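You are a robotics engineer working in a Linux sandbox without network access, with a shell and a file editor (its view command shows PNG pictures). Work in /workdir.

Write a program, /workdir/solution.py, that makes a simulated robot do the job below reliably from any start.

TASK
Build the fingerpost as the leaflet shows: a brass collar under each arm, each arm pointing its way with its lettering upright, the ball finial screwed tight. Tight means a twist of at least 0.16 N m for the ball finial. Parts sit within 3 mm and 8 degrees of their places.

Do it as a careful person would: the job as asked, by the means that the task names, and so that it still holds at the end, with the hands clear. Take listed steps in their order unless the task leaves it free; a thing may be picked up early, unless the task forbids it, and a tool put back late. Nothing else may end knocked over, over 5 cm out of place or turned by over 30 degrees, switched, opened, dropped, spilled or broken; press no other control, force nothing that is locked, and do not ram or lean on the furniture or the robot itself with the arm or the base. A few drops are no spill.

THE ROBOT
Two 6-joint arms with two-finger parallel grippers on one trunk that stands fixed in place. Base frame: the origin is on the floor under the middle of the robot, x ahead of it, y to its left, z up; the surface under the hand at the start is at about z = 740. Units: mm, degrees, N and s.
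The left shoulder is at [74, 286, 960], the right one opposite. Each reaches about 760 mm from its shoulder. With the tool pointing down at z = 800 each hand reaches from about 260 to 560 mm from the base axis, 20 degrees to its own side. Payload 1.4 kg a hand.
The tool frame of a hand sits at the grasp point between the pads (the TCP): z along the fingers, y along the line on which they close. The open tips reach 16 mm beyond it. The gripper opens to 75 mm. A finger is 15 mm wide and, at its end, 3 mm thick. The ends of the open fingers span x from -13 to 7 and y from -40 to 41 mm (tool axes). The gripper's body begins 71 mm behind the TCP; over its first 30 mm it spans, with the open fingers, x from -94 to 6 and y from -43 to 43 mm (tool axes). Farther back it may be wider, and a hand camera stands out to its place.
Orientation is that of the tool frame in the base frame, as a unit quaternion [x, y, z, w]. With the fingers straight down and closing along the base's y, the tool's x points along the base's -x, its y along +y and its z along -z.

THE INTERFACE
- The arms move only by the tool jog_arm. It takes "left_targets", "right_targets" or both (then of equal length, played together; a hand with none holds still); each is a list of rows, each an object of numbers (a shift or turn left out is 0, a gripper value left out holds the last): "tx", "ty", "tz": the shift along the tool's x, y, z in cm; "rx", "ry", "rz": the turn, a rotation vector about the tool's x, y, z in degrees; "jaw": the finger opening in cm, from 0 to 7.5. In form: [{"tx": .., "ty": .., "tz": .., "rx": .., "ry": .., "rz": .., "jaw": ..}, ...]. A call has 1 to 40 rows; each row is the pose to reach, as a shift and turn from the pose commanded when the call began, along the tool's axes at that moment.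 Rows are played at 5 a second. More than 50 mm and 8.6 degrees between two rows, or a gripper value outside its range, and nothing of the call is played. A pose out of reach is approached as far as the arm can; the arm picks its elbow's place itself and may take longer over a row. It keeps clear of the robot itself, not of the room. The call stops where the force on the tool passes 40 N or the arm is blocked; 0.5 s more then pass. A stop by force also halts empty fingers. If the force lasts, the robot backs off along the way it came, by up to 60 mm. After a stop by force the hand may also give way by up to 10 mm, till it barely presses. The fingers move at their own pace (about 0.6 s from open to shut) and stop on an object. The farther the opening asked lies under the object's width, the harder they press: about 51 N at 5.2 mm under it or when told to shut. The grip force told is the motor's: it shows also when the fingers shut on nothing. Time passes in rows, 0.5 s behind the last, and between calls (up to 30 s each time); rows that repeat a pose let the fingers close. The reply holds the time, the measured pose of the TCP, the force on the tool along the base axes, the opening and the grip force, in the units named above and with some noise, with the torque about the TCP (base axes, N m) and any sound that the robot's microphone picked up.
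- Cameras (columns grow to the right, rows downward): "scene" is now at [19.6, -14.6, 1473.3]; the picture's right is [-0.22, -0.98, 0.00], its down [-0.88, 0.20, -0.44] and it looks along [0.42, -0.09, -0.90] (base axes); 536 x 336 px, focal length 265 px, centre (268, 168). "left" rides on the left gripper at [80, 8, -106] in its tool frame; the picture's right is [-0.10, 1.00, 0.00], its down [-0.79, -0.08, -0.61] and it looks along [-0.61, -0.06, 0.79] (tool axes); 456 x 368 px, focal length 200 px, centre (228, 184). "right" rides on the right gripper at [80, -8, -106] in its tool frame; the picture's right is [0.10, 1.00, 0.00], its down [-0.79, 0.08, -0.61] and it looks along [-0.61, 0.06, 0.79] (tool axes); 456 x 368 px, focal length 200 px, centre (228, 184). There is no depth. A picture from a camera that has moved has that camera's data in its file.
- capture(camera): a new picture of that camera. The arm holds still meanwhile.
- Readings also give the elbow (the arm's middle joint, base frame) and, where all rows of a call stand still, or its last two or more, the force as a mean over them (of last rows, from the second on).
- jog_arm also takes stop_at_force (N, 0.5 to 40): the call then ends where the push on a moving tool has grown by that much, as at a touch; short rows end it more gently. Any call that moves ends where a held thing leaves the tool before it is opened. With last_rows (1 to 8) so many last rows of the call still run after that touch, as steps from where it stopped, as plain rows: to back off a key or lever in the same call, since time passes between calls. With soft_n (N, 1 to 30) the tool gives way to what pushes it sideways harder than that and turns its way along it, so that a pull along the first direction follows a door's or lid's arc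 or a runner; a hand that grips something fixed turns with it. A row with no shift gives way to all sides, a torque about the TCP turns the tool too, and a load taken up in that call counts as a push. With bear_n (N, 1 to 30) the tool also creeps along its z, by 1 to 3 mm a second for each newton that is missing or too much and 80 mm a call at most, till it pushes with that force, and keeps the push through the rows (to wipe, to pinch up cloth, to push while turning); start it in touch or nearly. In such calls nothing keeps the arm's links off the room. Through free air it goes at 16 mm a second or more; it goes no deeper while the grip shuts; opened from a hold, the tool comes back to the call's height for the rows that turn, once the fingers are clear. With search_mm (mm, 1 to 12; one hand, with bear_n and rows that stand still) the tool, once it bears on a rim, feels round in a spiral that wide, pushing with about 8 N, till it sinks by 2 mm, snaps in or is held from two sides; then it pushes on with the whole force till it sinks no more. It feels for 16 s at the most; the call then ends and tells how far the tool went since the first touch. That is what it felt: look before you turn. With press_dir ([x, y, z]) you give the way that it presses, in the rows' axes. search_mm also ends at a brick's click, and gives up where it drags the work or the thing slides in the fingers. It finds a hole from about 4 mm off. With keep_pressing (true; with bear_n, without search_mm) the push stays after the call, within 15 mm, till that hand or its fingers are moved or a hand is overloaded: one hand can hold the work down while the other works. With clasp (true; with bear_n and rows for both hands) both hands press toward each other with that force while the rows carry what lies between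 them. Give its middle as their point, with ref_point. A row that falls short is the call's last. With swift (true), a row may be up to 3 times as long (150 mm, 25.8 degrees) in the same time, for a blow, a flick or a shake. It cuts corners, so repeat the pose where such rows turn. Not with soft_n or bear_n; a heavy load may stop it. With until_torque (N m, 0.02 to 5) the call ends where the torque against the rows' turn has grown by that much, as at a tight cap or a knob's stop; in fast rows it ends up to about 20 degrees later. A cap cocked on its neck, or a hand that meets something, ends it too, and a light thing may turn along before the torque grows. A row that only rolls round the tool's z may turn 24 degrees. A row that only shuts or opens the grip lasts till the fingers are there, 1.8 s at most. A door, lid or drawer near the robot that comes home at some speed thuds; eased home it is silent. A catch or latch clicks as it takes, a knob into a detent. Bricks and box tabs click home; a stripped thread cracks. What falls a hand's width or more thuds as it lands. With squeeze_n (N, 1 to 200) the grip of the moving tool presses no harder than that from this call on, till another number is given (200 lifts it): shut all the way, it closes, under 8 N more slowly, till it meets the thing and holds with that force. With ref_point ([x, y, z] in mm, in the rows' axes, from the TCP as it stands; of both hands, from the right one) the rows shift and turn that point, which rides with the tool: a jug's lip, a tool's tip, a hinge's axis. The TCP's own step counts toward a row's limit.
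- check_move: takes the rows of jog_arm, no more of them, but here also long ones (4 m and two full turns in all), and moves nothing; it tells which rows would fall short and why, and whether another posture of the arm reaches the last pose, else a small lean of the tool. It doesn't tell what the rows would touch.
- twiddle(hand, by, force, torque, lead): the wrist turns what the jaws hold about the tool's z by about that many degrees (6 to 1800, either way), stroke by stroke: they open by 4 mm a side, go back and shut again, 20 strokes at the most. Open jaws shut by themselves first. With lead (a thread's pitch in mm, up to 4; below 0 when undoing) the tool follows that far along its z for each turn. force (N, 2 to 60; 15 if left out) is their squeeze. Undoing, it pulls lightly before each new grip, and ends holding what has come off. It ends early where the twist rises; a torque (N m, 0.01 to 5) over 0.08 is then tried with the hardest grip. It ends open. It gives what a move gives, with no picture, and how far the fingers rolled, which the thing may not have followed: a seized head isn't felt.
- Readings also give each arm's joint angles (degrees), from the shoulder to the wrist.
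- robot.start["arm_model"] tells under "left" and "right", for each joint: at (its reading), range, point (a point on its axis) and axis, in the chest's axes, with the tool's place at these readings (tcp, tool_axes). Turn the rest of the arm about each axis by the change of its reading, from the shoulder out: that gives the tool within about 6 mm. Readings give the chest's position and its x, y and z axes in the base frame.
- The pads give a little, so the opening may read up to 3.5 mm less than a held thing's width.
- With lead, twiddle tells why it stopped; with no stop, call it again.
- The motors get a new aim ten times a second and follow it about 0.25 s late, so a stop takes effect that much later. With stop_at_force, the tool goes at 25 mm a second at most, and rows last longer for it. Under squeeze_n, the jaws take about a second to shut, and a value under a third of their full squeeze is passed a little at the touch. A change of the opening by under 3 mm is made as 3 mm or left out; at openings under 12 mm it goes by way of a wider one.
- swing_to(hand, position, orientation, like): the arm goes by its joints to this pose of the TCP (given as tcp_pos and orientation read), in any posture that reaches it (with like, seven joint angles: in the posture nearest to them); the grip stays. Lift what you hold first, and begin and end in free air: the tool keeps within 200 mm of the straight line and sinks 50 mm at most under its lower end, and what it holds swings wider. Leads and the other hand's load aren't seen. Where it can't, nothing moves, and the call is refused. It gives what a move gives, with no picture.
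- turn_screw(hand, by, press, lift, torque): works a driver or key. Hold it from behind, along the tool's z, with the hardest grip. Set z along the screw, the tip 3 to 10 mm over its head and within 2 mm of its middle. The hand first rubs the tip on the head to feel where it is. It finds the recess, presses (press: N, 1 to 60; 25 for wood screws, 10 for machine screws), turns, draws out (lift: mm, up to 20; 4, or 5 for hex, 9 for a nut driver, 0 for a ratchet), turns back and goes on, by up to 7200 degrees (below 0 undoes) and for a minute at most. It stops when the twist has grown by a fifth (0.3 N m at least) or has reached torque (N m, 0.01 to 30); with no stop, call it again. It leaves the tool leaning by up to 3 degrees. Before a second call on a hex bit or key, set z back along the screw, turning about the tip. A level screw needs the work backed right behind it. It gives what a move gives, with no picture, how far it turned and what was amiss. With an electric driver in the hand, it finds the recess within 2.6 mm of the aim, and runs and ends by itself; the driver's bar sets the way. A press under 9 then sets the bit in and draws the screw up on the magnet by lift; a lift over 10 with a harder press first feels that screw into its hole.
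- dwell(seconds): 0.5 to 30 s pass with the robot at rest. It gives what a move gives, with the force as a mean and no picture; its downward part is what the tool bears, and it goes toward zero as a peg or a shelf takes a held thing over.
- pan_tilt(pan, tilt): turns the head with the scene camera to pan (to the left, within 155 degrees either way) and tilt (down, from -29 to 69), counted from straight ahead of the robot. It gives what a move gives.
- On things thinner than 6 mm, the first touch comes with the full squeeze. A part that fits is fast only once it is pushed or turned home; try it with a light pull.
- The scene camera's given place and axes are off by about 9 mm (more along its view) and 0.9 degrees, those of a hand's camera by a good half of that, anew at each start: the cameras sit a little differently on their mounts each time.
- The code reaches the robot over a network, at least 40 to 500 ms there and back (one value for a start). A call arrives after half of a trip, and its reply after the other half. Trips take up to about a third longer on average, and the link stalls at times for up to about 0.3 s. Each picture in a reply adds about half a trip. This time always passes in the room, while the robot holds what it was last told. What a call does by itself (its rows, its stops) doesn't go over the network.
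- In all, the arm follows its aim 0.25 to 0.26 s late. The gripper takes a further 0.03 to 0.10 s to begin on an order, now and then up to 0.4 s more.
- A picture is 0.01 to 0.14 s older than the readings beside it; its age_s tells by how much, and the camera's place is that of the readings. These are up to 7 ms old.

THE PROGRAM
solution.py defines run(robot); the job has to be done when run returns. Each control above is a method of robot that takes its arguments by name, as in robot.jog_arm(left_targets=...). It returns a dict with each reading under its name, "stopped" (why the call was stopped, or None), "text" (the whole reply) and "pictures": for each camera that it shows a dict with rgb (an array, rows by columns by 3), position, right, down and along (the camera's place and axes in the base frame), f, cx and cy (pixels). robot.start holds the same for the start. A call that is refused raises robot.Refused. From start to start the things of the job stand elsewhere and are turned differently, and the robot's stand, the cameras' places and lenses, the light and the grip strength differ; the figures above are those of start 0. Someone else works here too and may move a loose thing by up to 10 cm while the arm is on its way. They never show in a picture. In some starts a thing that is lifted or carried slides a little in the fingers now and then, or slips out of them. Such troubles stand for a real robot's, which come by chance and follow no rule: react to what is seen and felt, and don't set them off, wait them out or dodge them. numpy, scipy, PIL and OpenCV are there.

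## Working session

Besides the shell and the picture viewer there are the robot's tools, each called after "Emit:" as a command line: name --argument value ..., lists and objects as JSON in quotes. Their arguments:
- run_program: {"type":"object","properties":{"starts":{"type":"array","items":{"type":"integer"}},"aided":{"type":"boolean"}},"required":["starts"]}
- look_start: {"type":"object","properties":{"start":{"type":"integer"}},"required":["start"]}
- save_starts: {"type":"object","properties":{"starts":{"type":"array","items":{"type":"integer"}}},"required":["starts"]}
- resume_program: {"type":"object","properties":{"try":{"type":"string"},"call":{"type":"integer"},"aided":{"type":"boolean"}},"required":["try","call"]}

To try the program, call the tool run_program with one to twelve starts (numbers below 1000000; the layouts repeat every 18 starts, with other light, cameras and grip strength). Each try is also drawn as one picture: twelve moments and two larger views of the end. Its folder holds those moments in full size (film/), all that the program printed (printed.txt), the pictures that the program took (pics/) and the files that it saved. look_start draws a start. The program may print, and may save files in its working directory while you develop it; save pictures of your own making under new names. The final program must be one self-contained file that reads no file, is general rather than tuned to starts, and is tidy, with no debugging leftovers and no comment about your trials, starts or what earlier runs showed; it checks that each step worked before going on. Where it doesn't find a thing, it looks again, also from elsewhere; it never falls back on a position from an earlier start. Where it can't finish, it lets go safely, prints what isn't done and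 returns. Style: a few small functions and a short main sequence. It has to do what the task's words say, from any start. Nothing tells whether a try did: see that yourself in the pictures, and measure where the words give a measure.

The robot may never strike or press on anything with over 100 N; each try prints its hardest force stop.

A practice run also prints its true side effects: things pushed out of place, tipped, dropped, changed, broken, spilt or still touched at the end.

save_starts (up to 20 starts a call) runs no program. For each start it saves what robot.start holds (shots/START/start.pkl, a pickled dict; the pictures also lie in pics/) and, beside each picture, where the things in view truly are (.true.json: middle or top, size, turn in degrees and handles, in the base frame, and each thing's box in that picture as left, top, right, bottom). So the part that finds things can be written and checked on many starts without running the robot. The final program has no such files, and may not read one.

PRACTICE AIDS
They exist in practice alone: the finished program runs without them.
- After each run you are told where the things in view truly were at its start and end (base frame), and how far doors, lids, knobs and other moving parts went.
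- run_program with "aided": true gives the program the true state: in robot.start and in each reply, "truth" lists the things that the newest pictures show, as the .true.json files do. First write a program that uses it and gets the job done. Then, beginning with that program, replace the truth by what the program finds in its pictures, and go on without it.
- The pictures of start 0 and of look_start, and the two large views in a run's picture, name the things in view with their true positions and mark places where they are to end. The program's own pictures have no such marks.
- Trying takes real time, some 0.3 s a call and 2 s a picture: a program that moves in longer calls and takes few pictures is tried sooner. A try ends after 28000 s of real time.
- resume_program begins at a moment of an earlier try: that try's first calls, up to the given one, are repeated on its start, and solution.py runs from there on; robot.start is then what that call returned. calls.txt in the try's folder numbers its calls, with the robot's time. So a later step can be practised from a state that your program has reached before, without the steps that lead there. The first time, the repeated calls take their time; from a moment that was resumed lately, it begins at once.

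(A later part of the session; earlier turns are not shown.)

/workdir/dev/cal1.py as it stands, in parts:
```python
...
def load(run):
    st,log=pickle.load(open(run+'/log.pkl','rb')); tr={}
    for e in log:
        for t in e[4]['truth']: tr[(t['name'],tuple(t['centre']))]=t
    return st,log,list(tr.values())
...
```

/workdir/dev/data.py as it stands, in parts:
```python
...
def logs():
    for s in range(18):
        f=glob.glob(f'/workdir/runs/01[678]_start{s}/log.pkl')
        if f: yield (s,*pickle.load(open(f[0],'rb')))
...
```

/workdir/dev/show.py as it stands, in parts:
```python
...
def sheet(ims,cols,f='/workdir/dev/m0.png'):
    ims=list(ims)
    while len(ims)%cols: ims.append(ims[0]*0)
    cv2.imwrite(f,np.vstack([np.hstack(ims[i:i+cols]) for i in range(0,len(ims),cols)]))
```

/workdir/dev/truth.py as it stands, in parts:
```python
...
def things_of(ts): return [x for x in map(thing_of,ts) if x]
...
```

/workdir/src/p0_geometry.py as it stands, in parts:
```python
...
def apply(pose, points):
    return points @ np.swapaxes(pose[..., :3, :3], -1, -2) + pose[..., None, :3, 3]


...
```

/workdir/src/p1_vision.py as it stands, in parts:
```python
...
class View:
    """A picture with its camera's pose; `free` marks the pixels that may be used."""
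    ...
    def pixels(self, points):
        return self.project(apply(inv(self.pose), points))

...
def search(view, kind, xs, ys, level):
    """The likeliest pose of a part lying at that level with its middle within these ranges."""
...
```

```bash
cd /workdir; cat src/p2_hand.py; cat src/p3_calibrate.py
```

```text
from p1_vision import *
# ---------------------------------------------------------------- one arm with its hand

FOREARM = np.array([(0, 0, z, 42) for z in np.linspace(-FORE, 0, 6)] + [(0, 0, 30, 42)])


def camera_pose(picture):
    axes = np.transpose([picture['right'], picture['down'], picture['along']])
    return frame(picture['position'], Rotation.from_matrix(axes).as_rotvec(degrees=True))


class Hand:
    """An arm, moved in true poses: its readings are corrected by the calibration in `error`."""

    def __init__(self, robot, name):
        self.robot, self.name = robot, name
        self.note(robot.start)
        self.side = 1 if name == 'left' else -1
        self.shoulder = np.array([60.0, 300 * self.side, 960])
        self.error = np.zeros(15)  # joint offsets, shift of the shoulder, shift and turn of the camera
        self.mount = inv(self.read_pose) @ camera_pose(robot.start['pictures'][name])
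        self.held = None  # a Thing, posed in the tool frame

    def note(self, reply):
        position, orientation, self.opening, self.force, self.moment = (
            np.array(reply[f'{self.name}_{key}'])
            for key in ('tcp_pos', 'orientation', 'gripper_width', 'contact_force', 'moment'))
        self.read_pose = frame(position, Rotation.from_quat(orientation).as_rotvec(degrees=True))

    @property
    def joints(self):
        return joints_for(self.shoulder, self.read_pose)

    @property
    def pose(self):
        return self.links(self.joints)[-1]

    def links(self, joints):
        return link_poses(self.shoulder + self.error[6:9], joints + self.error[:6])

    def camera(self, joints):
        return self.links(joints)[-1] @ self.mount @ frame(self.error[9:12], self.error[12:])

    def look(self):
        """A picture of the hand's camera, with the hand's own pixels covered."""
        picture = self.robot.capture(camera=self.name)['pictures'][self.name]
        self.read_pose = camera_pose(picture) @ inv(self.mount)
        view = View(picture, self.camera(self.joints), self.robot.start['pictures'][self.name])
        view.cover(fingers(self.opening) + [BODY], self.pose, 3 if self.error.any() else 16)
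        return view

    def joints_for(self, poses):
        return joints_for(self.shoulder + self.error[6:9], poses) - self.error[:6]

    def strain(self, poses):
        """A cost for being near the joints' limits; infinite out of reach."""
        joints = self.joints_for(poses)
        slack = np.minimum(joints - LOWEST, HIGHEST - joints)
        return np.where(slack.min(-1) > 4, np.exp(-np.maximum(slack, 0) / 10).sum(-1), np.inf)

    def gaps(self, joints, things):
        """The room round the hand, its load and the forearm at these joint angles."""
        links, spheres = self.links(joints), hand_spheres(self.opening)
        if self.held:
            spheres = np.vstack([spheres, part_spheres(self.held.kind, self.held.pose)])
        return np.min([clearance(links[5], spheres, things), headroom(links[5], spheres),
                       clearance(links[2], FOREARM, things)], 0)

    def jog(self, rows, **options):
        reply = self.robot.jog_arm(**{self.name + '_targets': rows}, **options)
        self.note(reply)
        if reply['stopped']:
            raise Trouble(reply['stopped'])

    def jaw(self, opening, squeeze=200):
        self.jog([{'jaw': min(opening, 75) / 10}], squeeze_n=squeeze)

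    def path(self, stations, pace=32):
        """Joint angles from here through the stations, one row apart."""
        path = [self.joints]
        for station in stations:
            poses = link_poses(self.shoulder, np.linspace(path[-1], station, 9))[-1]
            steps = step_to(poses[:-1], poses[1:])
            rows = 8 * max(norm(steps[:, :3], axis=1).max() / pace, norm(steps[:, 3:], axis=1).max() / 6.5)
            path += list(np.linspace(path[-1], station, int(rows) + 2)[1:])
        return np.array(path[1:])

    def follow(self, path):
        """Plays joint angles as rows; each call starts from the measured pose, which undoes the sag."""
        for piece in np.array_split(path, 1 + len(path) // 24):
            local = inv(self.read_pose) @ link_poses(self.shoulder, piece)[-1]
            rows = np.c_[at(local) / 10, rotation_of(local)].tolist()
            self.jog([dict(zip(('tx', 'ty', 'tz', 'rx', 'ry', 'rz'), row)) for row in rows])

    def move(self, pose, pace=16):
        """A straight move."""
        step = step_to(self.pose, pose)
        shares = np.linspace(0, 1, int(norm(step[:3]) / pace) + 2)[1:]
        self.follow(self.path(self.joints_for(nudged(self.pose, np.outer(shares, step)))))

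    def settle(self, pose, within=1.0):
        for _ in range(5):
            step = step_to(self.pose, pose)
            if norm(step[:3]) < within and norm(step[3:]) < within:
                break
            self.move(pose)

    def travel(self, pose, things):
        """Goes to a pose through free air, by a detour where the direct way is not clear."""
        start, end = self.joints, self.joints_for(pose)
        wanted = min(18, self.gaps(np.array([start, end]), things).min() - 1)
        random = np.random.default_rng(0)
        routes = [[end]]
        for spread in np.linspace(5, 30, 150):
            shares = np.sort(random.random(1 + int(random.random() < spread / 30)))
            stations = start + np.outer(shares, end - start) + random.normal(0, spread, (len(shares), 6))
            routes.append([*np.clip(stations, LOWEST + 4, HIGHEST - 4), end])
        for route in routes:
            fine = self.path(route, 14)
            if self.gaps(fine, things).min() >= wanted:
                return self.follow(self.path(route))
        raise Trouble('no free way for the arm')

    def park(self, things):
        home = frame(self.shoulder) @ turn(Z, 45 * self.side) @ frame((310, 0, 25)) @ turn(Y, -12) @ DOWN
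        if norm(at(self.pose) - at(home)) > 40:
            self.travel(home, things)
from p2_hand import *
# ---------------------------------------------------------------- calibration

def fingertips(views):
    """The pixels of the open fingers' tips: the highest that stay dark while the hand moves."""
    shades = np.percentile([view.rgb.mean(2) / np.median(view.rgb[:130]) for view in views], 80, axis=0)
    tips = []
    for left in (130, 228):
        patch = shades[120:200, left:left + 100]
        dark = patch < (np.percentile(patch, 4) + np.median(patch[:25])) / 2
        _, labels, stats, _ = cv2.connectedComponentsWithStats(np.uint8(dark))
        rows, columns = np.nonzero(labels == 1 + stats[1:, cv2.CC_STAT_AREA].argmax())
        tips.append((left + columns[rows == rows.min()].mean(), 120 + rows.min()))
    return np.array(tips)


def solve_errors(hand, sightings, foot, spread):
    """Finds the errors of the readings, and the foot's place, from (joints, view, foot as seen) triples."""
    joints, views, seen = zip(*sightings)
    start, tips, values = foot.pose, fingertips(views), np.zeros(21)
    spreads = np.repeat([1, 2.5, 1.5, 2.5, 6, 4, 0.4, spread, 0.01, spread / 4], [3, 1, 1, 1, 3, 3, 3, 2, 3, 1])

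    def misfits(values):
        hand.error, foot.pose = values[:15], nudged(start, values[15:])
        for view, pose in zip(views, hand.camera(np.array(joints))):
            view.pose = pose
        fixed = views[0].pixels(apply(hand.links(joints[0])[-1], grid([6.5], (-39, 39), [15])))
        return np.append(edge_misfits(views, matches, foot.pose), fixed - tips)

    for scales in ((30, 15, 8, 4, 2), (2, 1.5), (1.5, 1.5)):
        matches = [edge_matches(view, part, (), 3) for view, part in zip(views, seen)]
        worth = np.concatenate([match[3] * 12 / (len(match[3]) + 40) for match in matches] + [[2] * 4])
        values = solve(misfits, worth, values, spreads, scales)
        left_over, seen = misfits(values), [foot] * len(views)
    return np.median(abs(left_over))
```

```bash
cd /workdir; ls; ls dev runs; cat dev/truth.py dev/data.py dev/show.py; cat solution.py
```

```text
dev
pics
runs
shots
solution.py
src
start0
dev:
__pycache__
aid.py
base.py
cal.pkl
cal1.py
cal2.pkl
cal2.py
cal3.py
cal4.py
data.py
dims.py
lay.py
lin.pkl
lin.py
m0.png
m1.png
mont.py
obs.pkl
obs.py
res.pkl
scenecams.pkl
show.py
t.py
tcal.py
truth.py
tscene.py
v.png
v2.png
v3.png
vis0.py

runs:
002_start1
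003_start0
004_start0
005_start0
005_start22
005_start4
006_start0
007_start0
008_start0
009_start0
010_start0
011_start0
012_start0
013_start0
014_start0
015_start0
016_start1
016_start14
016_start3
016_start6
017_start0
017_start10
017_start11
017_start12
017_start13
017_start15
017_start2
017_start4
017_start5
017_start7
017_start8
017_start9
018_start16
018_start17
019_start8
020_start16
import sys,json,glob,pickle; sys.path.insert(0,'/workdir/src')
from p0_geometry import *
np.set_printoptions(precision=1,suppress=True,linewidth=220)
def thing_of(t):
    n=t['name']; c=np.array(t['centre'],float)
    if t.get('size') is None: return None
    yaw,tilt=t['yaw'],t['tilt']; R=turn(Z,yaw)
    if 'foot' in n: return Thing('foot',frame(c-22*Z)@turn(Z,yaw-90))
    if n.endswith('sign arm'): return Thing(n.split()[0],frame(c)@R@turn(X,tilt)@frame(-59*X))
    if 'collar' in n and 'tray' not in n: return Thing('collar',frame(c)@R@turn(X,tilt))
    if 'post' in n and 'leaflet' not in n: return Thing('post',frame(c)@R@turn(X,tilt)@frame(105*Z))
    if 'finial' in n: return Thing('finial',frame(c)@R@turn(X,-tilt)@frame(5*Z))
    if 'tray' in n: return Thing('tray',frame([c[0],c[1],740])@turn(Z,yaw+90))
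    if 'leaflet' in n: return Thing('leaflet',frame([c[0],c[1],740])@turn(Z,yaw+90)@frame(-96.5*X))
def things_of(ts): return [x for x in map(thing_of,ts) if x]
def layout(s):
    tr={}
    for f in glob.glob(f'/workdir/shots/{s}/pics/*.true.json'):
        for t in json.load(open(f))['things']: tr[(t['name'],tuple(t['centre']))]=t
    return things_of(tr.values())
if __name__=='__main__':
  for s in range(18):
    L=layout(s); g=lambda k:[t for t in L if t.kind==k]
    f=lambda t,ax:'(%d,%d,%d)'%(*at(t.pose)[:2],yaw_of(t.pose[:3,ax]*(1 if ax==0 else -1)))
    print(s,'foot',*[f(t,0) for t in g('foot')],'green',*[f(t,0) for t in g('green')],'fin',*[f(t,2) for t in g('finial')],'leaf',*[f(t,0) for t in g('leaflet')],'trays',*[f(t,0) for t in g('tray')],'collars',*sorted(['(%d,%d)'%tuple(at(t.pose)[:2]) for t in g('collar') if at(t.pose)[2]<748]))
from truth import *
from p2_hand import *
def logs():
    for s in range(18):
        f=glob.glob(f'/workdir/runs/01[678]_start{s}/log.pkl')
        if f: yield (s,*pickle.load(open(f[0],'rb')))
class Fake:
    def __init__(s,st): s.start=st
from truth import *
from p1_vision import *
def draw(view,things,s=2,col=(0,255,0),im=None,gam=.7):
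    if im is None: im=cv2.resize((255*np.clip(view.rgb[...,::-1]*(0.6+0.4*view.free[...,None]),0,1)**gam).astype('u1'),None,fx=s,fy=s,interpolation=cv2.INTER_CUBIC)
    for t in things:
        P=edge_matches(view,t,[],2)[0]
        for x,y in (view.pixels(apply(t.pose,P))+.5)*s-.5: cv2.circle(im,(int(round(x)),int(round(y))),0 if s<4 else 1,col,-1)
    return im
def crop(view,things,r=45,s=4,centre=None,text='',**k):
    im=draw(view,things,s,**k); c=view.pixels((at(things[0].pose) if centre is None else centre)[None])[0]
    im=cv2.getRectSubPix(im,(2*r*s,2*r*s),tuple(float(v) for v in np.clip((c+.5)*s,0,2000))); cv2.putText(im,text,(2,12),0,.45,(0,255,255),1); return im
def sheet(ims,cols,f='/workdir/dev/m0.png'):
    ims=list(ims)
    while len(ims)%cols: ims.append(ims[0]*0)
    cv2.imwrite(f,np.vstack([np.hstack(ims[i:i+cols]) for i in range(0,len(ims),cols)]))
import sys; sys.path.insert(0,'/workdir/dev')
from truth import *
from p3_calibrate import *
def run(robot):
    H={n:Hand(robot,n) for n in('left','right')}; h=H['right']
    T=robot.start['truth']; T=things_of(T if isinstance(T,list) else T['things'])
    for x in H.values(): x.park(T)
    cap=robot.capture(camera='scene'); T=cap['truth']; T=things_of(T if isinstance(T,list) else T['things']); f=[t for t in T if t.kind=='foot'][0]
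    Q=[[36.3,50.1,36.9,77.8,0,0],[38.9,63,26,88,-7.2,-47],[28.2,43,55.2,70.2,-31.5,-64.6],[36.1,26.1,92.7,21.4,0,0],[28.2,43,55.2,70.2,-31.5,-64.6],[45,41.3,57.3,66.9,32.1,64.5],[34.6,60,26,86,8.1,48.3],[36.3,50.1,36.9,77.8,0,0]]
    for i,q in enumerate(Q):
        q=np.array(q,float)
        if i==0: h.travel(h.links(q)[-1],T)
        else: h.follow(h.path([q]))
        for k in range(3):
            v=h.look()
            sc,p=likeliest(v,'foot',nudged(f.pose,RANDOM.normal(0,1,(1500,6))*[18,18,8,0,0,4]),np.array([5,5,5,1.5,1.5,2])); t=Thing('foot',p); sh=fit([v],t,[10,10,10,5,5,5],reaches=(6,4,3,2,2))
            print(i,k,h.joints,step_to(f.pose,t.pose),round(sh,2))
```

```bash
cd /workdir; cat dev/aid.py | head -150; cat dev/tcal.py; cat dev/tscene.py; cat dev/lin.py; python dev/truth.py
```

```text
from cal4 import *
CAL=pickle.load(open('/workdir/dev/cal.pkl','rb'))
class TArm(Arm):
    """arm whose p,R are calibrated"""
    def __init__(s,robot,h,start=0): super().__init__(robot,h); s.x=CAL[(start,h)]
    @property
    def p(s): return corr(s.h,s.x,*pose(s.r,s.h))[0]
    @property
    def R(s): return corr(s.h,s.x,*pose(s.r,s.h))[1]
    def look(s,cam=None): s.r=dict(s.r,truth=s.b.capture(camera=cam or s.h)['truth'])
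    def go(s,p,R,n=2):
        s.move(p,R); s.settle(np.array(p,float),R,1.0,n)
    def spiral(s,push,rad,turns=3,n=30,yaw=0):
        rows=[]; R=s.R
        for i in range(n):
            a=2*np.pi*turns*i/n; r=rad*min(1,(i+1)/n*1.5)
            d=R.T@[r*np.cos(a),r*np.sin(a),-push*min(1,(i+1)/4)]; w=R.T@[0,0,yaw*np.sin(a*.61)]
            rows.append(dict(zip(('tx','ty','tz','rx','ry','rz'),map(float,np.r_[d/10,w]))))
        rows.append(dict(zip(('tx','ty','tz'),map(float,R.T@[0,0,-push/10]))))
        return s.jog(rows)
def snd(A): return [l for l in A.r['text'].split('\n') if not l.startswith(('left','right','time','chest','head'))]
from data import *
from show import *
from p3_calibrate import *
import time
class Rob(Fake):
    def capture(s,camera): return s.cap
def tr(cap): return things_of(cap['truth'] if isinstance(cap['truth'],list) else cap['truth']['things'])
def hands(st):
    r=Rob(st); return r,{n:Hand(r,n) for n in('left','right')}
if __name__=='__main__':
  out={}; ims=[]
  for s,st,log in logs():
    r,H=hands(st); T=tr(log[0][3]); true=[t for t in T if t.kind=='foot'][0]; foot=Thing("foot",true.pose)
    for n,spread in(("right",float(sys.argv[1])),("left",.3)):
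        h=H[n]; S=[]; q=[]; t0=time.time()
        for c,tag,rd,cap in log:
            if c==n and tag[0]=='cal':
                h.note(rd); r.cap=cap; v=h.look()
                sc,p=likeliest(v,'foot',nudged(foot.pose,RANDOM.normal(0,1,(1500,6))*[18,18,8,0,0,4]),np.array([5,5,5,1.5,1.5,2]))
                t=Thing('foot',p); sh=fit([v],t,[10,10,10,5,5,5],reaches=(6,4,3,2,2)); q.append('%.2f/%.2f'%(sc,sh))
                if sh>.35: S.append((h.joints,v,t))
                if s in(3,9) and n=='left': ims.append(draw(v,[t],1))
        e=solve_errors(h,S,foot,spread); out[s,n]=(h.error.copy(),foot.pose)
        print(s,n[0],'%.0fs'%(time.time()-t0),'res %.2f'%e,h.error,step_to(true.pose,foot.pose)[[0,1,5]],'min',min(q),min(x[5:] for x in q),flush=True)
  pickle.dump(out,open('cal2.pkl','wb')); E=np.array([v[0] for v in out.values()]); print(E.mean(0),E.std(0),sep='\n')
from data import *
from show import *
import time
cams=pickle.load(open('scenecams.pkl','rb')); ims=[]
for s,st,log in logs():
    cap=log[0][3]; p=cap['pictures']['scene']; v=View(p,cams[s],st['pictures']['scene']); T=things_of(cap['truth'] if isinstance(cap['truth'],list) else cap['truth']['things'])
    F=[]; out=[]; t0=time.time()
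    for k in ['leaflet','foot',*ARMS,'post','finial']+['collar']*6+['tray']*2:
        if k=='tray' and F[-1].kind!='tray': v=View(p,cams[s],st['pictures']['scene'])
        sc,pose=search(v,k,(200,900),(-620,620),TABLE+{'post':12,'leaflet':0,'tray':0,'foot':0}.get(k,3)); t=Thing(k,pose); F.append(t); v.cover(SHAPES[k],pose,1)
        c=[u for u in T if u.kind==k]
        if c:
            u=min(c,key=lambda u:norm(u.middle-t.middle)); ax=2 if k in('post','finial') else 0
            a=(yaw_of(u.pose[:3,ax])-yaw_of(t.pose[:3,ax])+180)%360-180
            out.append('%s %.2f %d%s'%(k[:3],sc,norm(u.middle-t.middle),'' if k=='collar' or k in('finial','post','tray') or abs(a)<8 else '/%d'%a)+('S' if k in ARMS and pose[2,2]<.5 else ''))
        else: out.append('%s %.2f'%(k[:3],sc))
    print(s,'%.0fs'%(time.time()-t0),' | '.join(out),flush=True)
    ims.append(draw(View(p,cams[s],st['pictures']['scene']),F,2)[150:600,150:950])
sheet(ims[:9],3)
import pickle,numpy as np
np.set_printoptions(precision=2,suppress=True,linewidth=200)
names,S=pickle.load(open('lin.pkl','rb')); names=np.array(names)
base=np.r_[1,1,1,2.5,1.5,2.5,6,6,6,4,4,4,.4,.4,.4,np.full(20,1e-4)]
wide=np.r_[base[:15],.3,.6,2,2,[2]*6,[.7]*3,[3]*3,3,1,.5,.5]
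def solve(V,mu,sg,only=None):
    J,r,w=[np.concatenate([v[i] for v in V if only is None or v[0]==only]) for i in(1,2,3)]; x=mu.copy()
    for sc in(30,8,3,2,2):
        ww=w/(1+((r+J@x)/sc)**2); A=(J.T*ww)@J+np.diag(1/sg**2); x=np.linalg.solve(A,-(J.T*ww)@r+mu/sg**2)
    return x,np.diag(np.linalg.inv(A))
def rms(V,x,tags): return [np.sqrt(np.sum(v[3]*(v[2]+v[1]@x)**2)/v[3].sum()) for v in V if v[0] in tags and len(v[2])>4]
for use in([],['comp'],['scale'],['base'],['len'],['k','f'],['back'],['comp','base'],['comp','base','k','f'],['comp','scale','base','len','k','f','back']):
    on=np.isin(names,use); on[:15]=True; sg=np.where(on,wide,1e-4); mu=np.zeros(35)
    for it in range(12):
        R=[solve(V,mu,sg) for _,V in S]; X=np.array([r[0] for r in R]); mu=X.mean(0)*on; sg=np.where(on,np.sqrt(X.var(0)+np.mean([r[1] for r in R],0)),1e-4)
    a=sum([rms(V,x,('cal','look','near')) for (_,V),x in zip(S,X)],[]); b=sum([rms(V,solve(V,mu,sg,'cal')[0],('look','near')) for _,V in S],[])
    print(use,'all-fit',np.percentile(a,[50,90]),'predict',np.percentile(b,[50,90,99])); print('  mu',mu[on],'\n  sg',sg[on])
0 foot (417,-120,15) green (616,303,59) fin (510,-479,-41) leaf (605,-87,-8) trays (388,-405,0) (379,270,-4) collars (491,-276)
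1 foot (416,42,-104) green (508,284,95) fin (664,-218,-169) leaf (601,137,3) trays (388,-305,0) (382,377,-4) collars
2 foot (470,-65,-42) green (597,352,-64) fin (525,-473,161) leaf (624,-196,2) trays (386,-403,0) (388,265,0) collars (402,-232) (483,-226)
3 foot (513,-17,66) green fin (622,-439,-4) leaf trays (479,344,1) (488,-355,0) collars (403,-134) (631,-177)
4 foot (441,95,-62) green (643,221,-108) fin (571,-440,-91) leaf trays (438,-355,0) (442,342,3) collars (438,-193) (507,-142)
5 foot (446,21,-79) green (603,263,-151) fin (579,-341,-100) leaf trays (388,-305,0) (387,369,0) collars (543,-173)
6 foot (520,-58,167) green (688,203,26) fin (758,-327,97) leaf trays (485,-395,-2) (483,229,0) collars
7 foot (479,17,-116) green (672,295,-18) fin (566,-395,40) leaf trays (438,-305,0) (438,365,0) collars (450,-175) (540,-176)
8 foot (442,-6,-4) green (620,259,26) fin (586,-271,166) leaf trays (383,302,-1) (388,-355,0) collars (461,-185)
9 foot (512,-38,-143) green (694,328,26) fin leaf trays (488,315,0) (488,-355,0) collars (551,-167) (632,-220)
10 foot (374,92,-148) green (685,383,9) fin (748,-256,40) leaf trays (438,-355,0) (438,315,0) collars (457,-183)
11 foot (523,-6,52) green (680,253,-136) fin leaf trays (488,-305,0) (481,354,0) collars (452,-123) (636,-172)
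12 foot (586,40,-28) green (602,494,-85) fin (685,-183,6) leaf trays (492,424,5) (488,-255,0) collars (402,-52) (485,-95)
13 foot (533,153,43) green (685,469,136) fin (626,-347,87) leaf trays (488,-255,0) (484,382,4) collars (464,-85)
14 foot (527,150,-177) green (755,394,-106) fin (646,-278,-177) leaf trays (479,435,0) (505,-246,4) collars (513,-57)
15 foot (515,24,87) green (708,486,102) fin (667,-163,-30) leaf trays (435,-265,1) (440,425,-4) collars (374,-80)
16 foot (462,-4,-102) green (546,323,75) fin (590,-337,-46) leaf trays (456,-258,3) (433,419,-10) collars (334,-37) (537,-105)
17 foot (529,-65,-40) green (637,189,-95) fin (638,-308,-134) leaf trays (436,266,1) (438,-405,0) collars (430,-193) (511,-184)
```

View /workdir/start0/pics/000_scene.png

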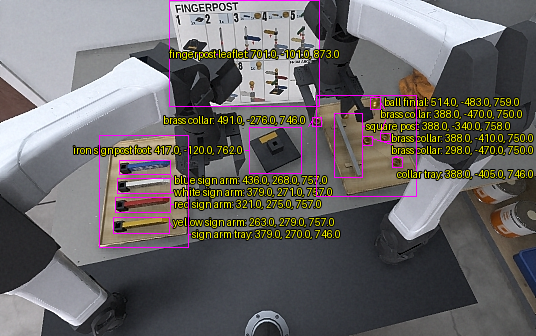

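```bash
cd /workdir/dev; export OMP_NUM_THREADS=1; cat obs.py | head -60; timeout 500 python lin.py 2>&1 | sed -n '1,3p;10,12p;22,24p'; ls ../runs/015_start0 ../runs/017_start0 | head -40
```

```text
from dims import *
O={}
for s,st,log in logs():
    r,H=hands(st)
    for c,tag,rd,cap in log:
        if not tag or (s==16 and c=='right'): continue
        h=H[c]; h.error=cal[s,c][0].copy(); h.note(rd); r.cap=cap; v=h.look(); T=tr(cap); o=O.setdefault((s,c),dict(mount=h.mount,sh=h.shoulder,views=[],cal=[],x=h.error.copy()))
        if tag[0]=='cal': o['cal'].append(v)
        M=[]
        for u in T:
            if u.kind not in('foot','collar','blue','red','yellow','green'): continue
            pc=apply(inv(v.pose),u.middle[None]); px=v.project(pc)[0]
            if pc[0,2]<40 or norm(pc)>380 or not(20<px[0]<436 and 10<px[1]<150): continue
            sc,p=likeliest(v,u.kind,nudged(u.pose,RANDOM.normal(0,1,(300,6))*[5,5,1,0,0,1]),np.array([2,2,.5,0,0,.7])); t=Thing(u.kind,p)
            sh=fit([v],t,[4,4,3,2,2,2],reaches=(3,2,2))
            if sh>.8 and sc>.35: M.append((u.pose,edge_matches(v,t,(),2)))
        if M: o['views'].append((tag[0],h.joints,M))
    for c in('left','right'):
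        if (s,c) in O: O[s,c]['tips']=fingertips(O[s,c].pop('cal'))
pickle.dump(O,open('obs.pkl','wb'))
[] all-fit [0.86 1.4 ] predict [2.23 4.84 8.61]
  mu [-0.02  0.48  0.02  0.13 -0.25 -0.08  3.31 -0.68  3.78  0.45 -1.22 -0.31 -0.19 -0.03 -0.23] 
  sg [0.34 0.14 0.2  1.67 1.16 2.49 7.41 3.24 1.35 3.23 3.19 5.33 0.34 0.26 0.3 ]
['base'] all-fit [0.78 1.21] predict [1.98 4.11 7.27]
  mu [ 0.    1.41 -0.21 -0.13 -0.22 -0.17 -0.61 -0.95  1.71  0.31 -0.98  0.05 -0.11 -0.03 -0.11  0.05 -1.09  0.  ] 
  sg [0.24 0.16 0.29 1.63 1.17 2.51 7.49 3.09 1.44 3.23 3.23 5.26 0.32 0.23 0.24 0.11 0.18 0.24]
['comp', 'base'] all-fit [0.73 1.16] predict [1.84 3.78 7.23]
  mu [-0.01  0.28  0.36 -0.1  -0.21 -0.14 -0.32 -0.8  -1.57  0.   -0.85  0.82  0.04  0.06 -0.02  0.07 -0.03  0.47 -0.11  0.02 -0.93 -0.01] 
  sg [0.25 0.09 0.19 1.66 1.16 2.48 7.55 2.99 0.94 3.31 3.15 5.2  0.31 0.27 0.19 0.01 0.02 0.19 0.37 0.09 0.11 0.25]
../runs/015_start0:
calls.txt
film
film.png
pics
printed.txt
solution.py

../runs/017_start0:
calls.txt
film
film.png
log.pkl
pics
printed.txt
solution.py
```

```bash
cd /workdir; cat runs/017_start0/solution.py; echo ------; for r in 008 009 010 011 012 013; do echo "== $r"; wc -l runs/${r}_start0/solution.py; done; cat runs/010_start0/solution.py; cat dev/base.py
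```

```text
import sys; sys.path.insert(0,'/workdir/dev')
from truth import *
from p2_hand import *
def run(robot):
    L,R=Hand(robot,'left'),Hand(robot,'right'); log=[]
    R.park([]); L.park([]); robot.pan_tilt(pan=0,tilt=52)
    c=robot.capture(camera='scene'); log.append(('scene',None,None,c)); W=things_of(c['truth'])
    rng=np.random.default_rng(int(abs(sum(robot.start['left_tcp_pos']))*10))
    def shot(h,tag): log.append((h.name,tag,dict(h.reading,truth=None),robot.capture(camera=h.name)))
    def best(h,P,cost,room):
        cost=cost+h.strain(P)
        for i in np.argsort(cost):
            if not np.isfinite(cost[i]): return None
            if h.gaps(h.joints_for(P[i:i+1]),W)[0]>room: return P[i]
    for h in (R,L):
        foot=[t for t in W if t.kind=='foot'][0]; rad=yaw_of(at(foot.pose)-h.shoulder)
        for az,lean,p in ((0,15,(30,0,130)),(50,5,(30,0,100)),(60,35,(50,0,110)),(0,40,(50,0,90)),(-60,35,(50,0,110)),(-50,5,(30,0,100)),(0,-10,(40,0,170)),(0,30,(80,0,220))):
            g=grid(np.arange(-90,91,10),np.arange(-20,51,5))
            P=frame(at(foot.pose)+25*Z)@turn(Z,rad+g[:,0])@turn(Y,-g[:,1])@DOWN@frame(-np.array(p))
            T=best(h,P,abs(g[:,0]-az)/20+abs(g[:,1]-lean)/10,25)
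            if T is not None: h.travel(T,W); shot(h,('cal',foot))
        for t in W:
            if t.kind in ('foot','tray','leaflet') or (t.kind in ARMS)!=(h is L): continue
            for p,l0,jaw in (((30,0,100),10,75),((0,0,45),30,46)):
                g=grid(np.arange(-180,180,10),np.arange(0,51,5)); m=t.middle+np.r_[rng.normal(0,6 if jaw==75 else 1,2),0]
                if jaw<75 and t.kind in ARMS: m=at(t.pose)
                P=frame(m)@turn(Z,g[:,0])@turn(Y,-g[:,1])@DOWN@frame(-np.array(p))
                cost=abs(g[:,1]-l0)/10+abs((g[:,0]-yaw_of(m-h.shoulder)+180)%360-180)/90
                if jaw<75 and t.kind in ARMS: cost=cost+3*abs(np.sin(np.radians(g[:,0]-yaw_of(t.pose[:3,0]))))
                T=best(h,P,cost,12)
                if T is None: print('no view',t.kind,jaw); continue
                h.jaw(jaw)
                try: h.travel(T,W)
                except Trouble as e: print(t.kind,e); continue
                h.settle(T,3); shot(h,('look' if jaw==75 else 'near',t))
        h.jaw(75); h.park(W)
    log.append(('scene',None,None,robot.capture(camera='scene')))
    pickle.dump((robot.start,log),open('log.pkl','wb'))
------
== 008
19 runs/008_start0/solution.py
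== 009
22 runs/009_start0/solution.py
== 010
38 runs/010_start0/solution.py
== 011
29 runs/011_start0/solution.py
== 012
20 runs/012_start0/solution.py
== 013
22 runs/013_start0/solution.py
import sys; sys.path.insert(0,'/workdir/dev')
from aid import *
def run(robot):
    L,A=TArm(robot,'left'),TArm(robot,'right'); N='square post'; C='brass collar'; F='iron signpost foot'
    A.call('dwell',seconds=.5); L.r=A.r
    f=np.array([370,0,974.]); 
    Rl=Rz(-46)@Ry(-62)@DOWN; L.go(f+[0,0,60]-Rz(-46)@[80,0,0],Rl); L.look(); A.r=L.r
    c=np.array([388,-410,750.]); R=Rz(-10)@Ry(-30)@DOWN; o=R@[-3,0,11]
    A.go(c+[0,0,130],R); A.grip(42); A.go(c+[0,0,40]-o,R); A.look(); A.go(c-o+[0,0,1],R,4); print(A.p,A.F); A.look()
    A.grip(0); print(A.w,A.p,A.F,A.true(C,c)); A.move(A.p+[0,0,150],mm=25); A.look(); print(A.p,A.true(C,A.p))
    R=Rz(44)@Ry(-30)@DOWN; A.go([350,-150,1020],R); A.go(f+[0,0,50],R); A.look()
    A.settle(A.p+f+[2,1,20]-A.true(C,A.p)[0],R,.7,3); A.look(); A.look('left')
    for k in range(5):
        A.move(A.p+[0,0,-5]); print('down',A.p,A.F,A.true(C,A.p),A.true(N),snd(A))
    A.look(); A.look('left')
    if A.true(C,A.p)[0][2]>975: A.spiral(5,3); print('spiral',A.p,A.F,A.true(C,A.p),A.true(N),snd(A))
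    for k in range(4):
        A.move(A.p+[0,0,-10],mm=4); print('down',A.p,A.F,A.true(C,A.p),snd(A))
    A.look('left'); A.grip(45); print(A.true(C,f),snd(A)); A.call('dwell',seconds=1); A.look('left');print(A.true(C,f),snd(A))
    A.move(A.p-A.R[:,2]*90); A.go([300,-300,1000],DOWN)
    B='blue sign arm'; L.r=A.r
    L.go([300,250,950],Rz(0)@Ry(-30)@DOWN); L.look(); c,yaw,_=L.true(B); hub=c-Rz(yaw)@[59,0,0]
    R=Rz(yaw+180)@Ry(-30)@DOWN; o=R@[-3,0,6]
    L.go(hub+[0,0,130],R); L.grip(42); L.go(hub+[0,0,45]-o,R); L.look(); L.go(hub-o+[0,0,2],R,4); print(L.p,L.F); L.look()
    L.grip(0); print(L.w,L.p,L.F,L.true(B)); L.move(L.p+[0,0,150],mm=25); L.look(); print(L.p,L.true(B))
    L.go([330,200,1030],Rz(40)@Ry(-30)@DOWN)
    A.r=L.r; A.go(f+[0,0,60]-Rz(62)@[80,0,0],Rz(62)@Ry(-62)@DOWN); L.r=A.r
    R=Rz(-28)@Ry(-30)@DOWN; L.go(f+[0,0,60],R); L.look()
    H=lambda:(lambda c,y,t:(c-Rz(y)@[59,0,0],y,t))(*L.true(B))
    L.settle(L.p+f+[1,1,28]-H()[0],R,.7,3); L.look(); L.look('right')
    for k in range(5):
        L.move(L.p+[0,0,-5]); print('down',L.p,L.F,H(),L.true(N),snd(L))
    L.look(); L.look('right')
    if H()[0][2]>982: L.spiral(5,3,yaw=3); print('spiral',L.p,L.F,H(),L.true(N),snd(L))
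    for k in range(5):
        L.move(L.p+[0,0,-10],mm=4); print('down',L.p,L.F,H(),snd(L))
    L.look('right'); L.grip(45); print(H(),snd(L)); L.call('dwell',seconds=1); L.look('scene');print(H(),snd(L))
    L.move(L.p-L.R[:,2]*90); L.look()
import numpy as np, pickle, time, json
from scipy.spatial.transform import Rotation as Rot
DOWN=np.diag([-1.,1,-1])
def Rz(a): return Rot.from_euler('z',a,degrees=True).as_matrix()
def Ry(a): return Rot.from_euler('y',a,degrees=True).as_matrix()
def Rx(a): return Rot.from_euler('x',a,degrees=True).as_matrix()
def rv(R): return np.degrees(Rot.from_matrix(R).as_rotvec())
def rm(v): return Rot.from_rotvec(np.radians(v)).as_matrix()
def pose(r,h): return np.array(r[h+'_tcp_pos'],float),Rot.from_quat(r[h+'_orientation']).as_matrix()
def ik(h,p,R):
    s=1 if h=='left' else -1
    W=np.asarray(p)+R@[-44.2,0,-166.3]-[60,300*s,960]
    az=np.arctan2(W[1],W[0]); u=np.array([np.cos(az),np.sin(az),0]); n=np.array([-u[1],u[0],0])
    z=R[:,2]; side=np.arcsin(z@n); pitch=np.arctan2(z@u,z[2])%(2*np.pi)
    a=np.array([np.hypot(W[0],W[1])-20-74*np.sin(pitch),W[2]-74*np.cos(pitch)]); d=np.hypot(*a)
    if d>516: return None
    j2=np.arctan2(a[0],a[1])-np.arccos((264**2+d*d-252.2**2)/(2*264*d))
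    bend=np.pi-np.arccos((264**2+252.2**2-d*d)/(2*264*252.2))
    x0=u*np.cos(pitch)-np.array([0,0,1])*np.sin(pitch)
    j6=np.arctan2(np.cross(x0,R[:,0])@z,x0@R[:,0])
    q=np.degrees([az,j2,bend,pitch-j2-bend,side,j6]); q[2]+=13.77; q[3]-=13.77
    return q,d
def ok(h,p,R):
    k=ik(h,p,R)
    return k is not None and k[1]<508 and abs(k[0][3])<85 and abs(k[0][4])<85 and abs(k[0][5])<115
class Arm:
    def __init__(s,robot,h): s.b,s.h,s.r=robot,h,robot.start
    def call(s,name,**k):
        s.r=getattr(s.b,name)(**k)
        if s.r['stopped']: print('   stopped:',s.r['stopped'])
        return s.r
    @property
    def p(s): return pose(s.r,s.h)[0]
    @property
    def R(s): return pose(s.r,s.h)[1]
    @property
    def F(s): return np.array(s.r[s.h+'_contact_force'])
    @property
    def w(s): return s.r[s.h+'_gripper_width']
    def jog(s,rows,**k): return s.call('jog_arm',**{s.h+'_targets':rows},**k)
    def rows(s,p,R=None,mm=30,deg=7):
        d=s.R.T@(np.asarray(p,float)-s.p); w=np.zeros(3) if R is None else rv(s.R.T@R)
        n=int(min(39,max(1,np.ceil(max(np.linalg.norm(d)/mm,np.linalg.norm(w)/deg)))))
        return [dict(zip(('tx','ty','tz','rx','ry','rz'),map(float,np.r_[d/10,w]*(i+1)/n))) for i in range(n)]
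    def move(s,p,R=None,mm=30,deg=7,**k): return s.jog(s.rows(p,R,mm,deg),**k)
    def settle(s,p,R=None,tol=.5,n=6):
        for i in range(n):
            if np.linalg.norm(s.p-p)<tol and (R is None or np.linalg.norm(rv(s.R.T@R))<.5): break
            s.move(p,R)
    def swing(s,p,R): return s.call('swing_to',hand=s.h,position=[float(v) for v in p],orientation=Rot.from_matrix(R).as_quat().tolist())
    def grip(s,w,**k): return s.jog([{'jaw':w/10}],**k)
    def true(s,name,near=None):
        t=[t for t in s.r['truth'] if t['name']==name]
        if near is not None: t.sort(key=lambda t:np.linalg.norm(np.subtract(t['centre'],near)))
        return (np.array(t[0]['centre']),t[0]['yaw'],t[0]['tilt']) if t else None
np.set_printoptions(precision=1,suppress=True,linewidth=200)
```

```bash
cd /workdir/dev; export OMP_NUM_THREADS=1; cat > t.py <<'E'
from data import *
from show import *
cams=pickle.load(open('scenecams.pkl','rb')); ims=[]
for s,st,log in logs():
    cap=log[0][3]; p=cap['pictures']['scene']; v=View(p,cams[s],st['pictures']['scene']); T=things_of(cap['truth'] if isinstance(cap['truth'],list) else cap['truth']['things'])
    l=[t for t in T if t.kind=='leaflet']
    if not l: continue
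    px=v.pixels(apply(l[0].pose,np.array([[135,210,265],[135,-210,265],[0,-210,0],[0,210,0.]])))
    M=cv2.getPerspectiveTransform(np.float32(px),np.float32([[0,0],[330,0],[330,230],[0,230]]))
    ims.append(cv2.warpPerspective(p['rgb'][...,::-1].copy(),M,(330,230),flags=cv2.INTER_CUBIC))
sheet(ims[:16],4)
E
python t.py
```

```text
Traceback (most recent call last):
  File "/workdir/dev/t.py", line 11, in <module>
    sheet(ims[:16],4)
    ~~~~~^^^^^^^^^^^^
  File "/workdir/dev/show.py", line 15, in sheet
    cv2.imwrite(f,np.vstack([np.hstack(ims[i:i+cols]) for i in range(0,len(ims),cols)]))
                  ~~~~~~~~~^^^^^^^^^^^^^^^^^^^^^^^^^^^^^^^^^^^^^^^^^^^^^^^^^^^^^^^^^^^^
ValueError: need at least one array to concatenate
```

View /workdir/dev/m0.png

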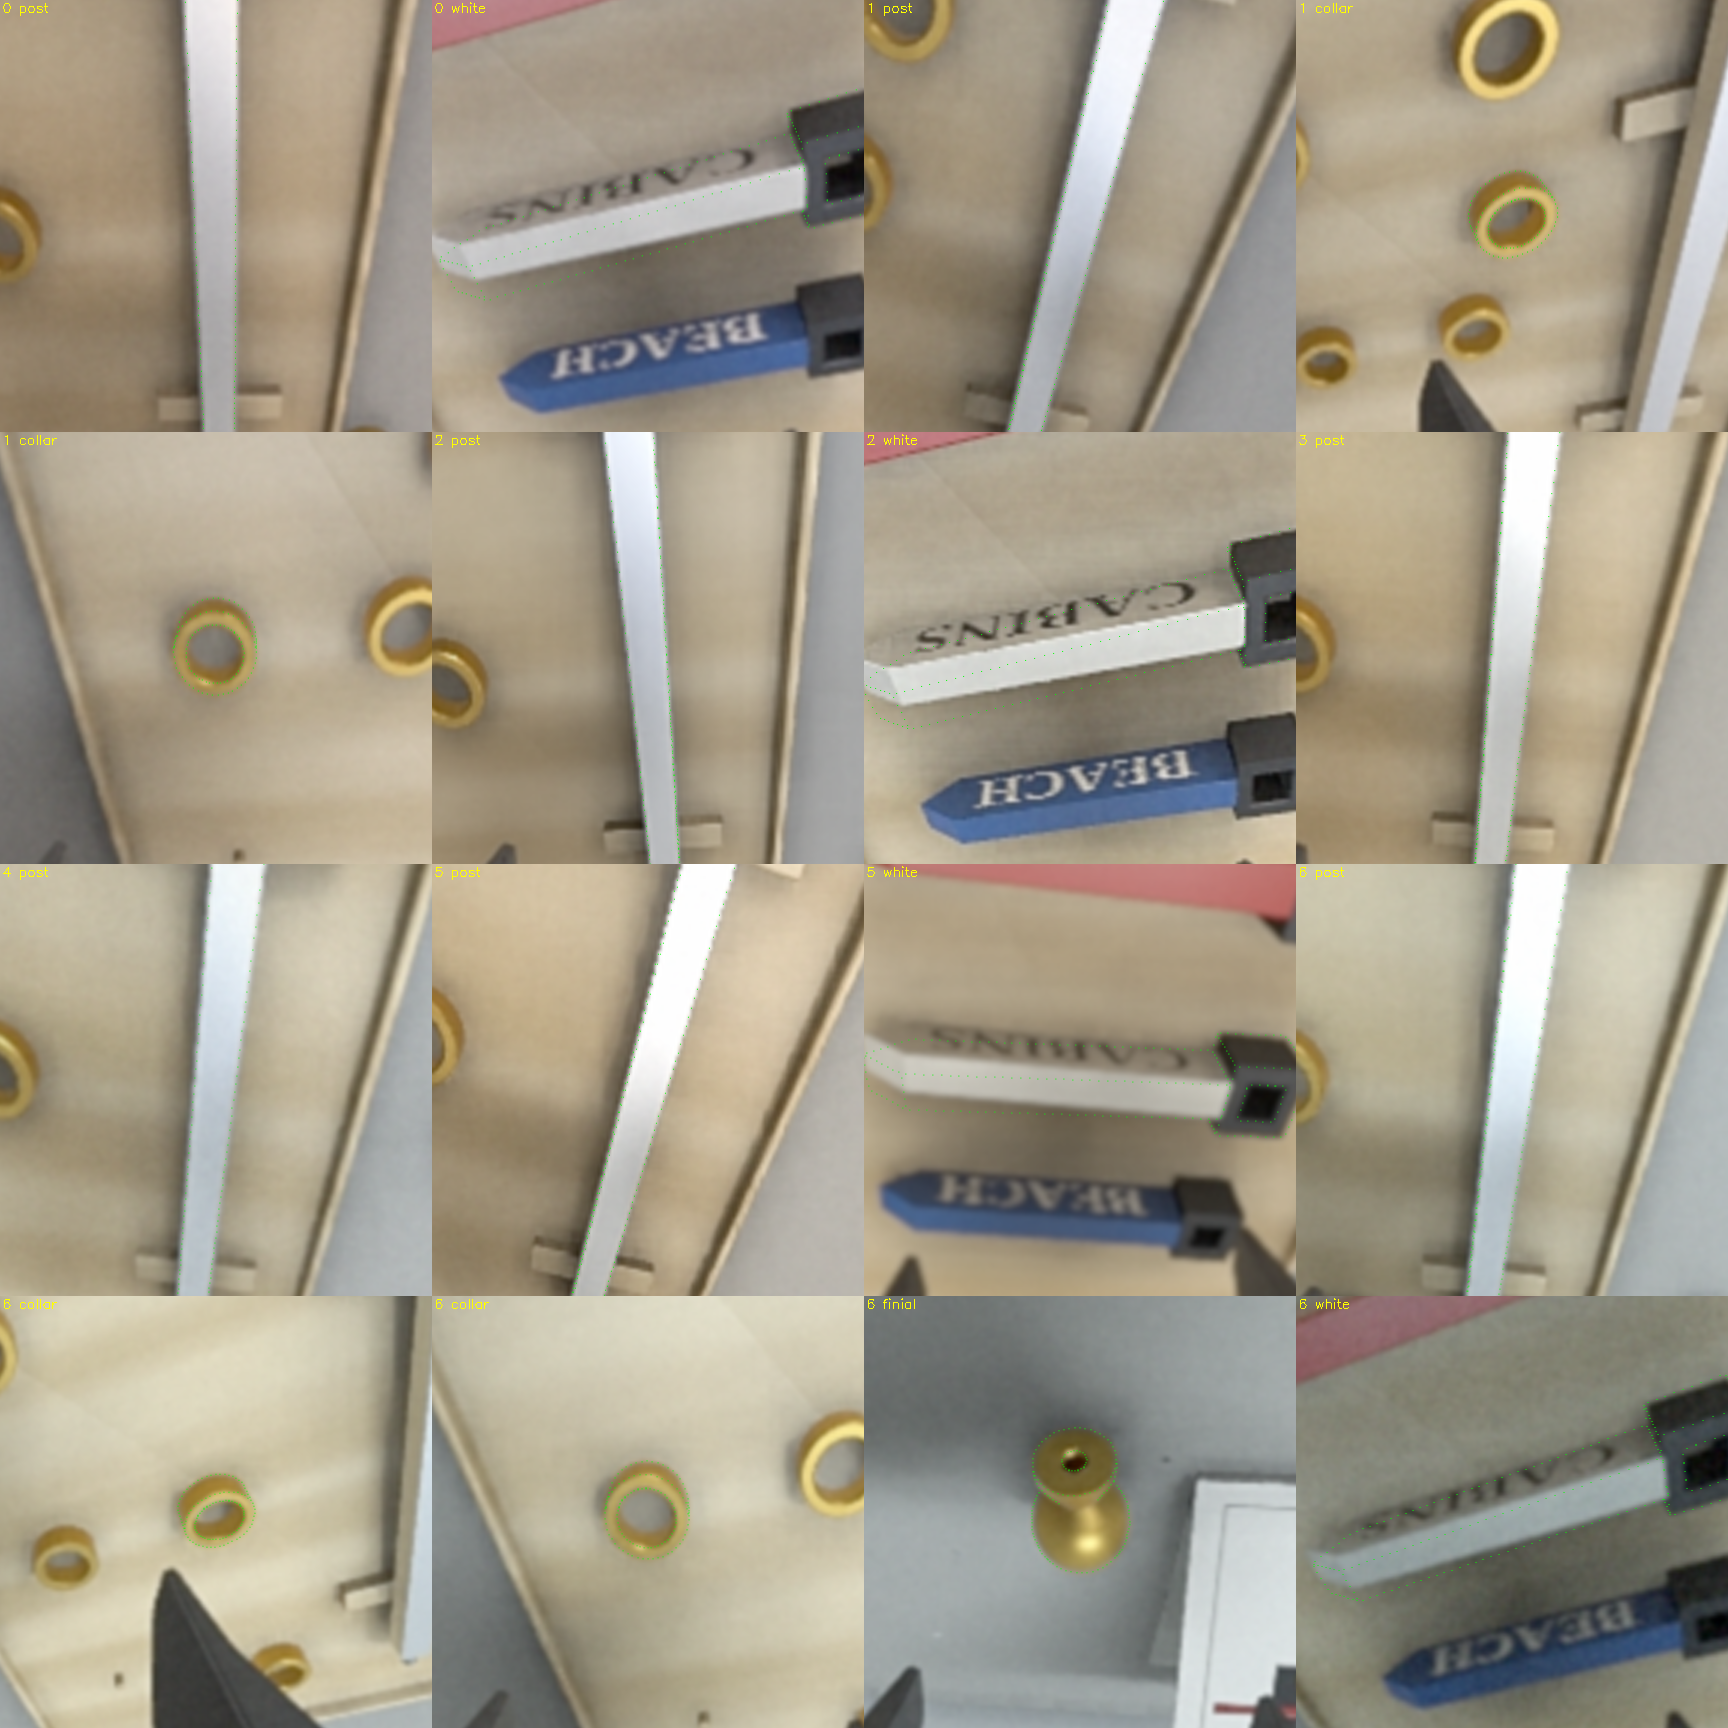

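```bash
cd /workdir/dev; export OMP_NUM_THREADS=1; cat > t.py <<'E'
from data import *
from show import *
cams=pickle.load(open('scenecams.pkl','rb')); ims=[]
for s,st,log in logs():
    cap=log[0][3]; p=cap['pictures']['scene']; v=View(p,cams[s],st['pictures']['scene'])
    sc,pose=search(v,'leaflet',(200,900),(-620,620),TABLE)
    px=v.pixels(apply(pose,np.array([[135,210,265],[135,-210,265],[0,-210,0],[0,210,0.]])))
    M=cv2.getPerspectiveTransform(np.float32(px),np.float32([[0,0],[300,0],[300,200],[0,200]]))
    ims.append(cv2.warpPerspective(p['rgb'][...,::-1].copy(),M,(300,200),flags=cv2.INTER_CUBIC))
sheet(ims[:16],4)
E
python t.py
```

```text
(no output)
```

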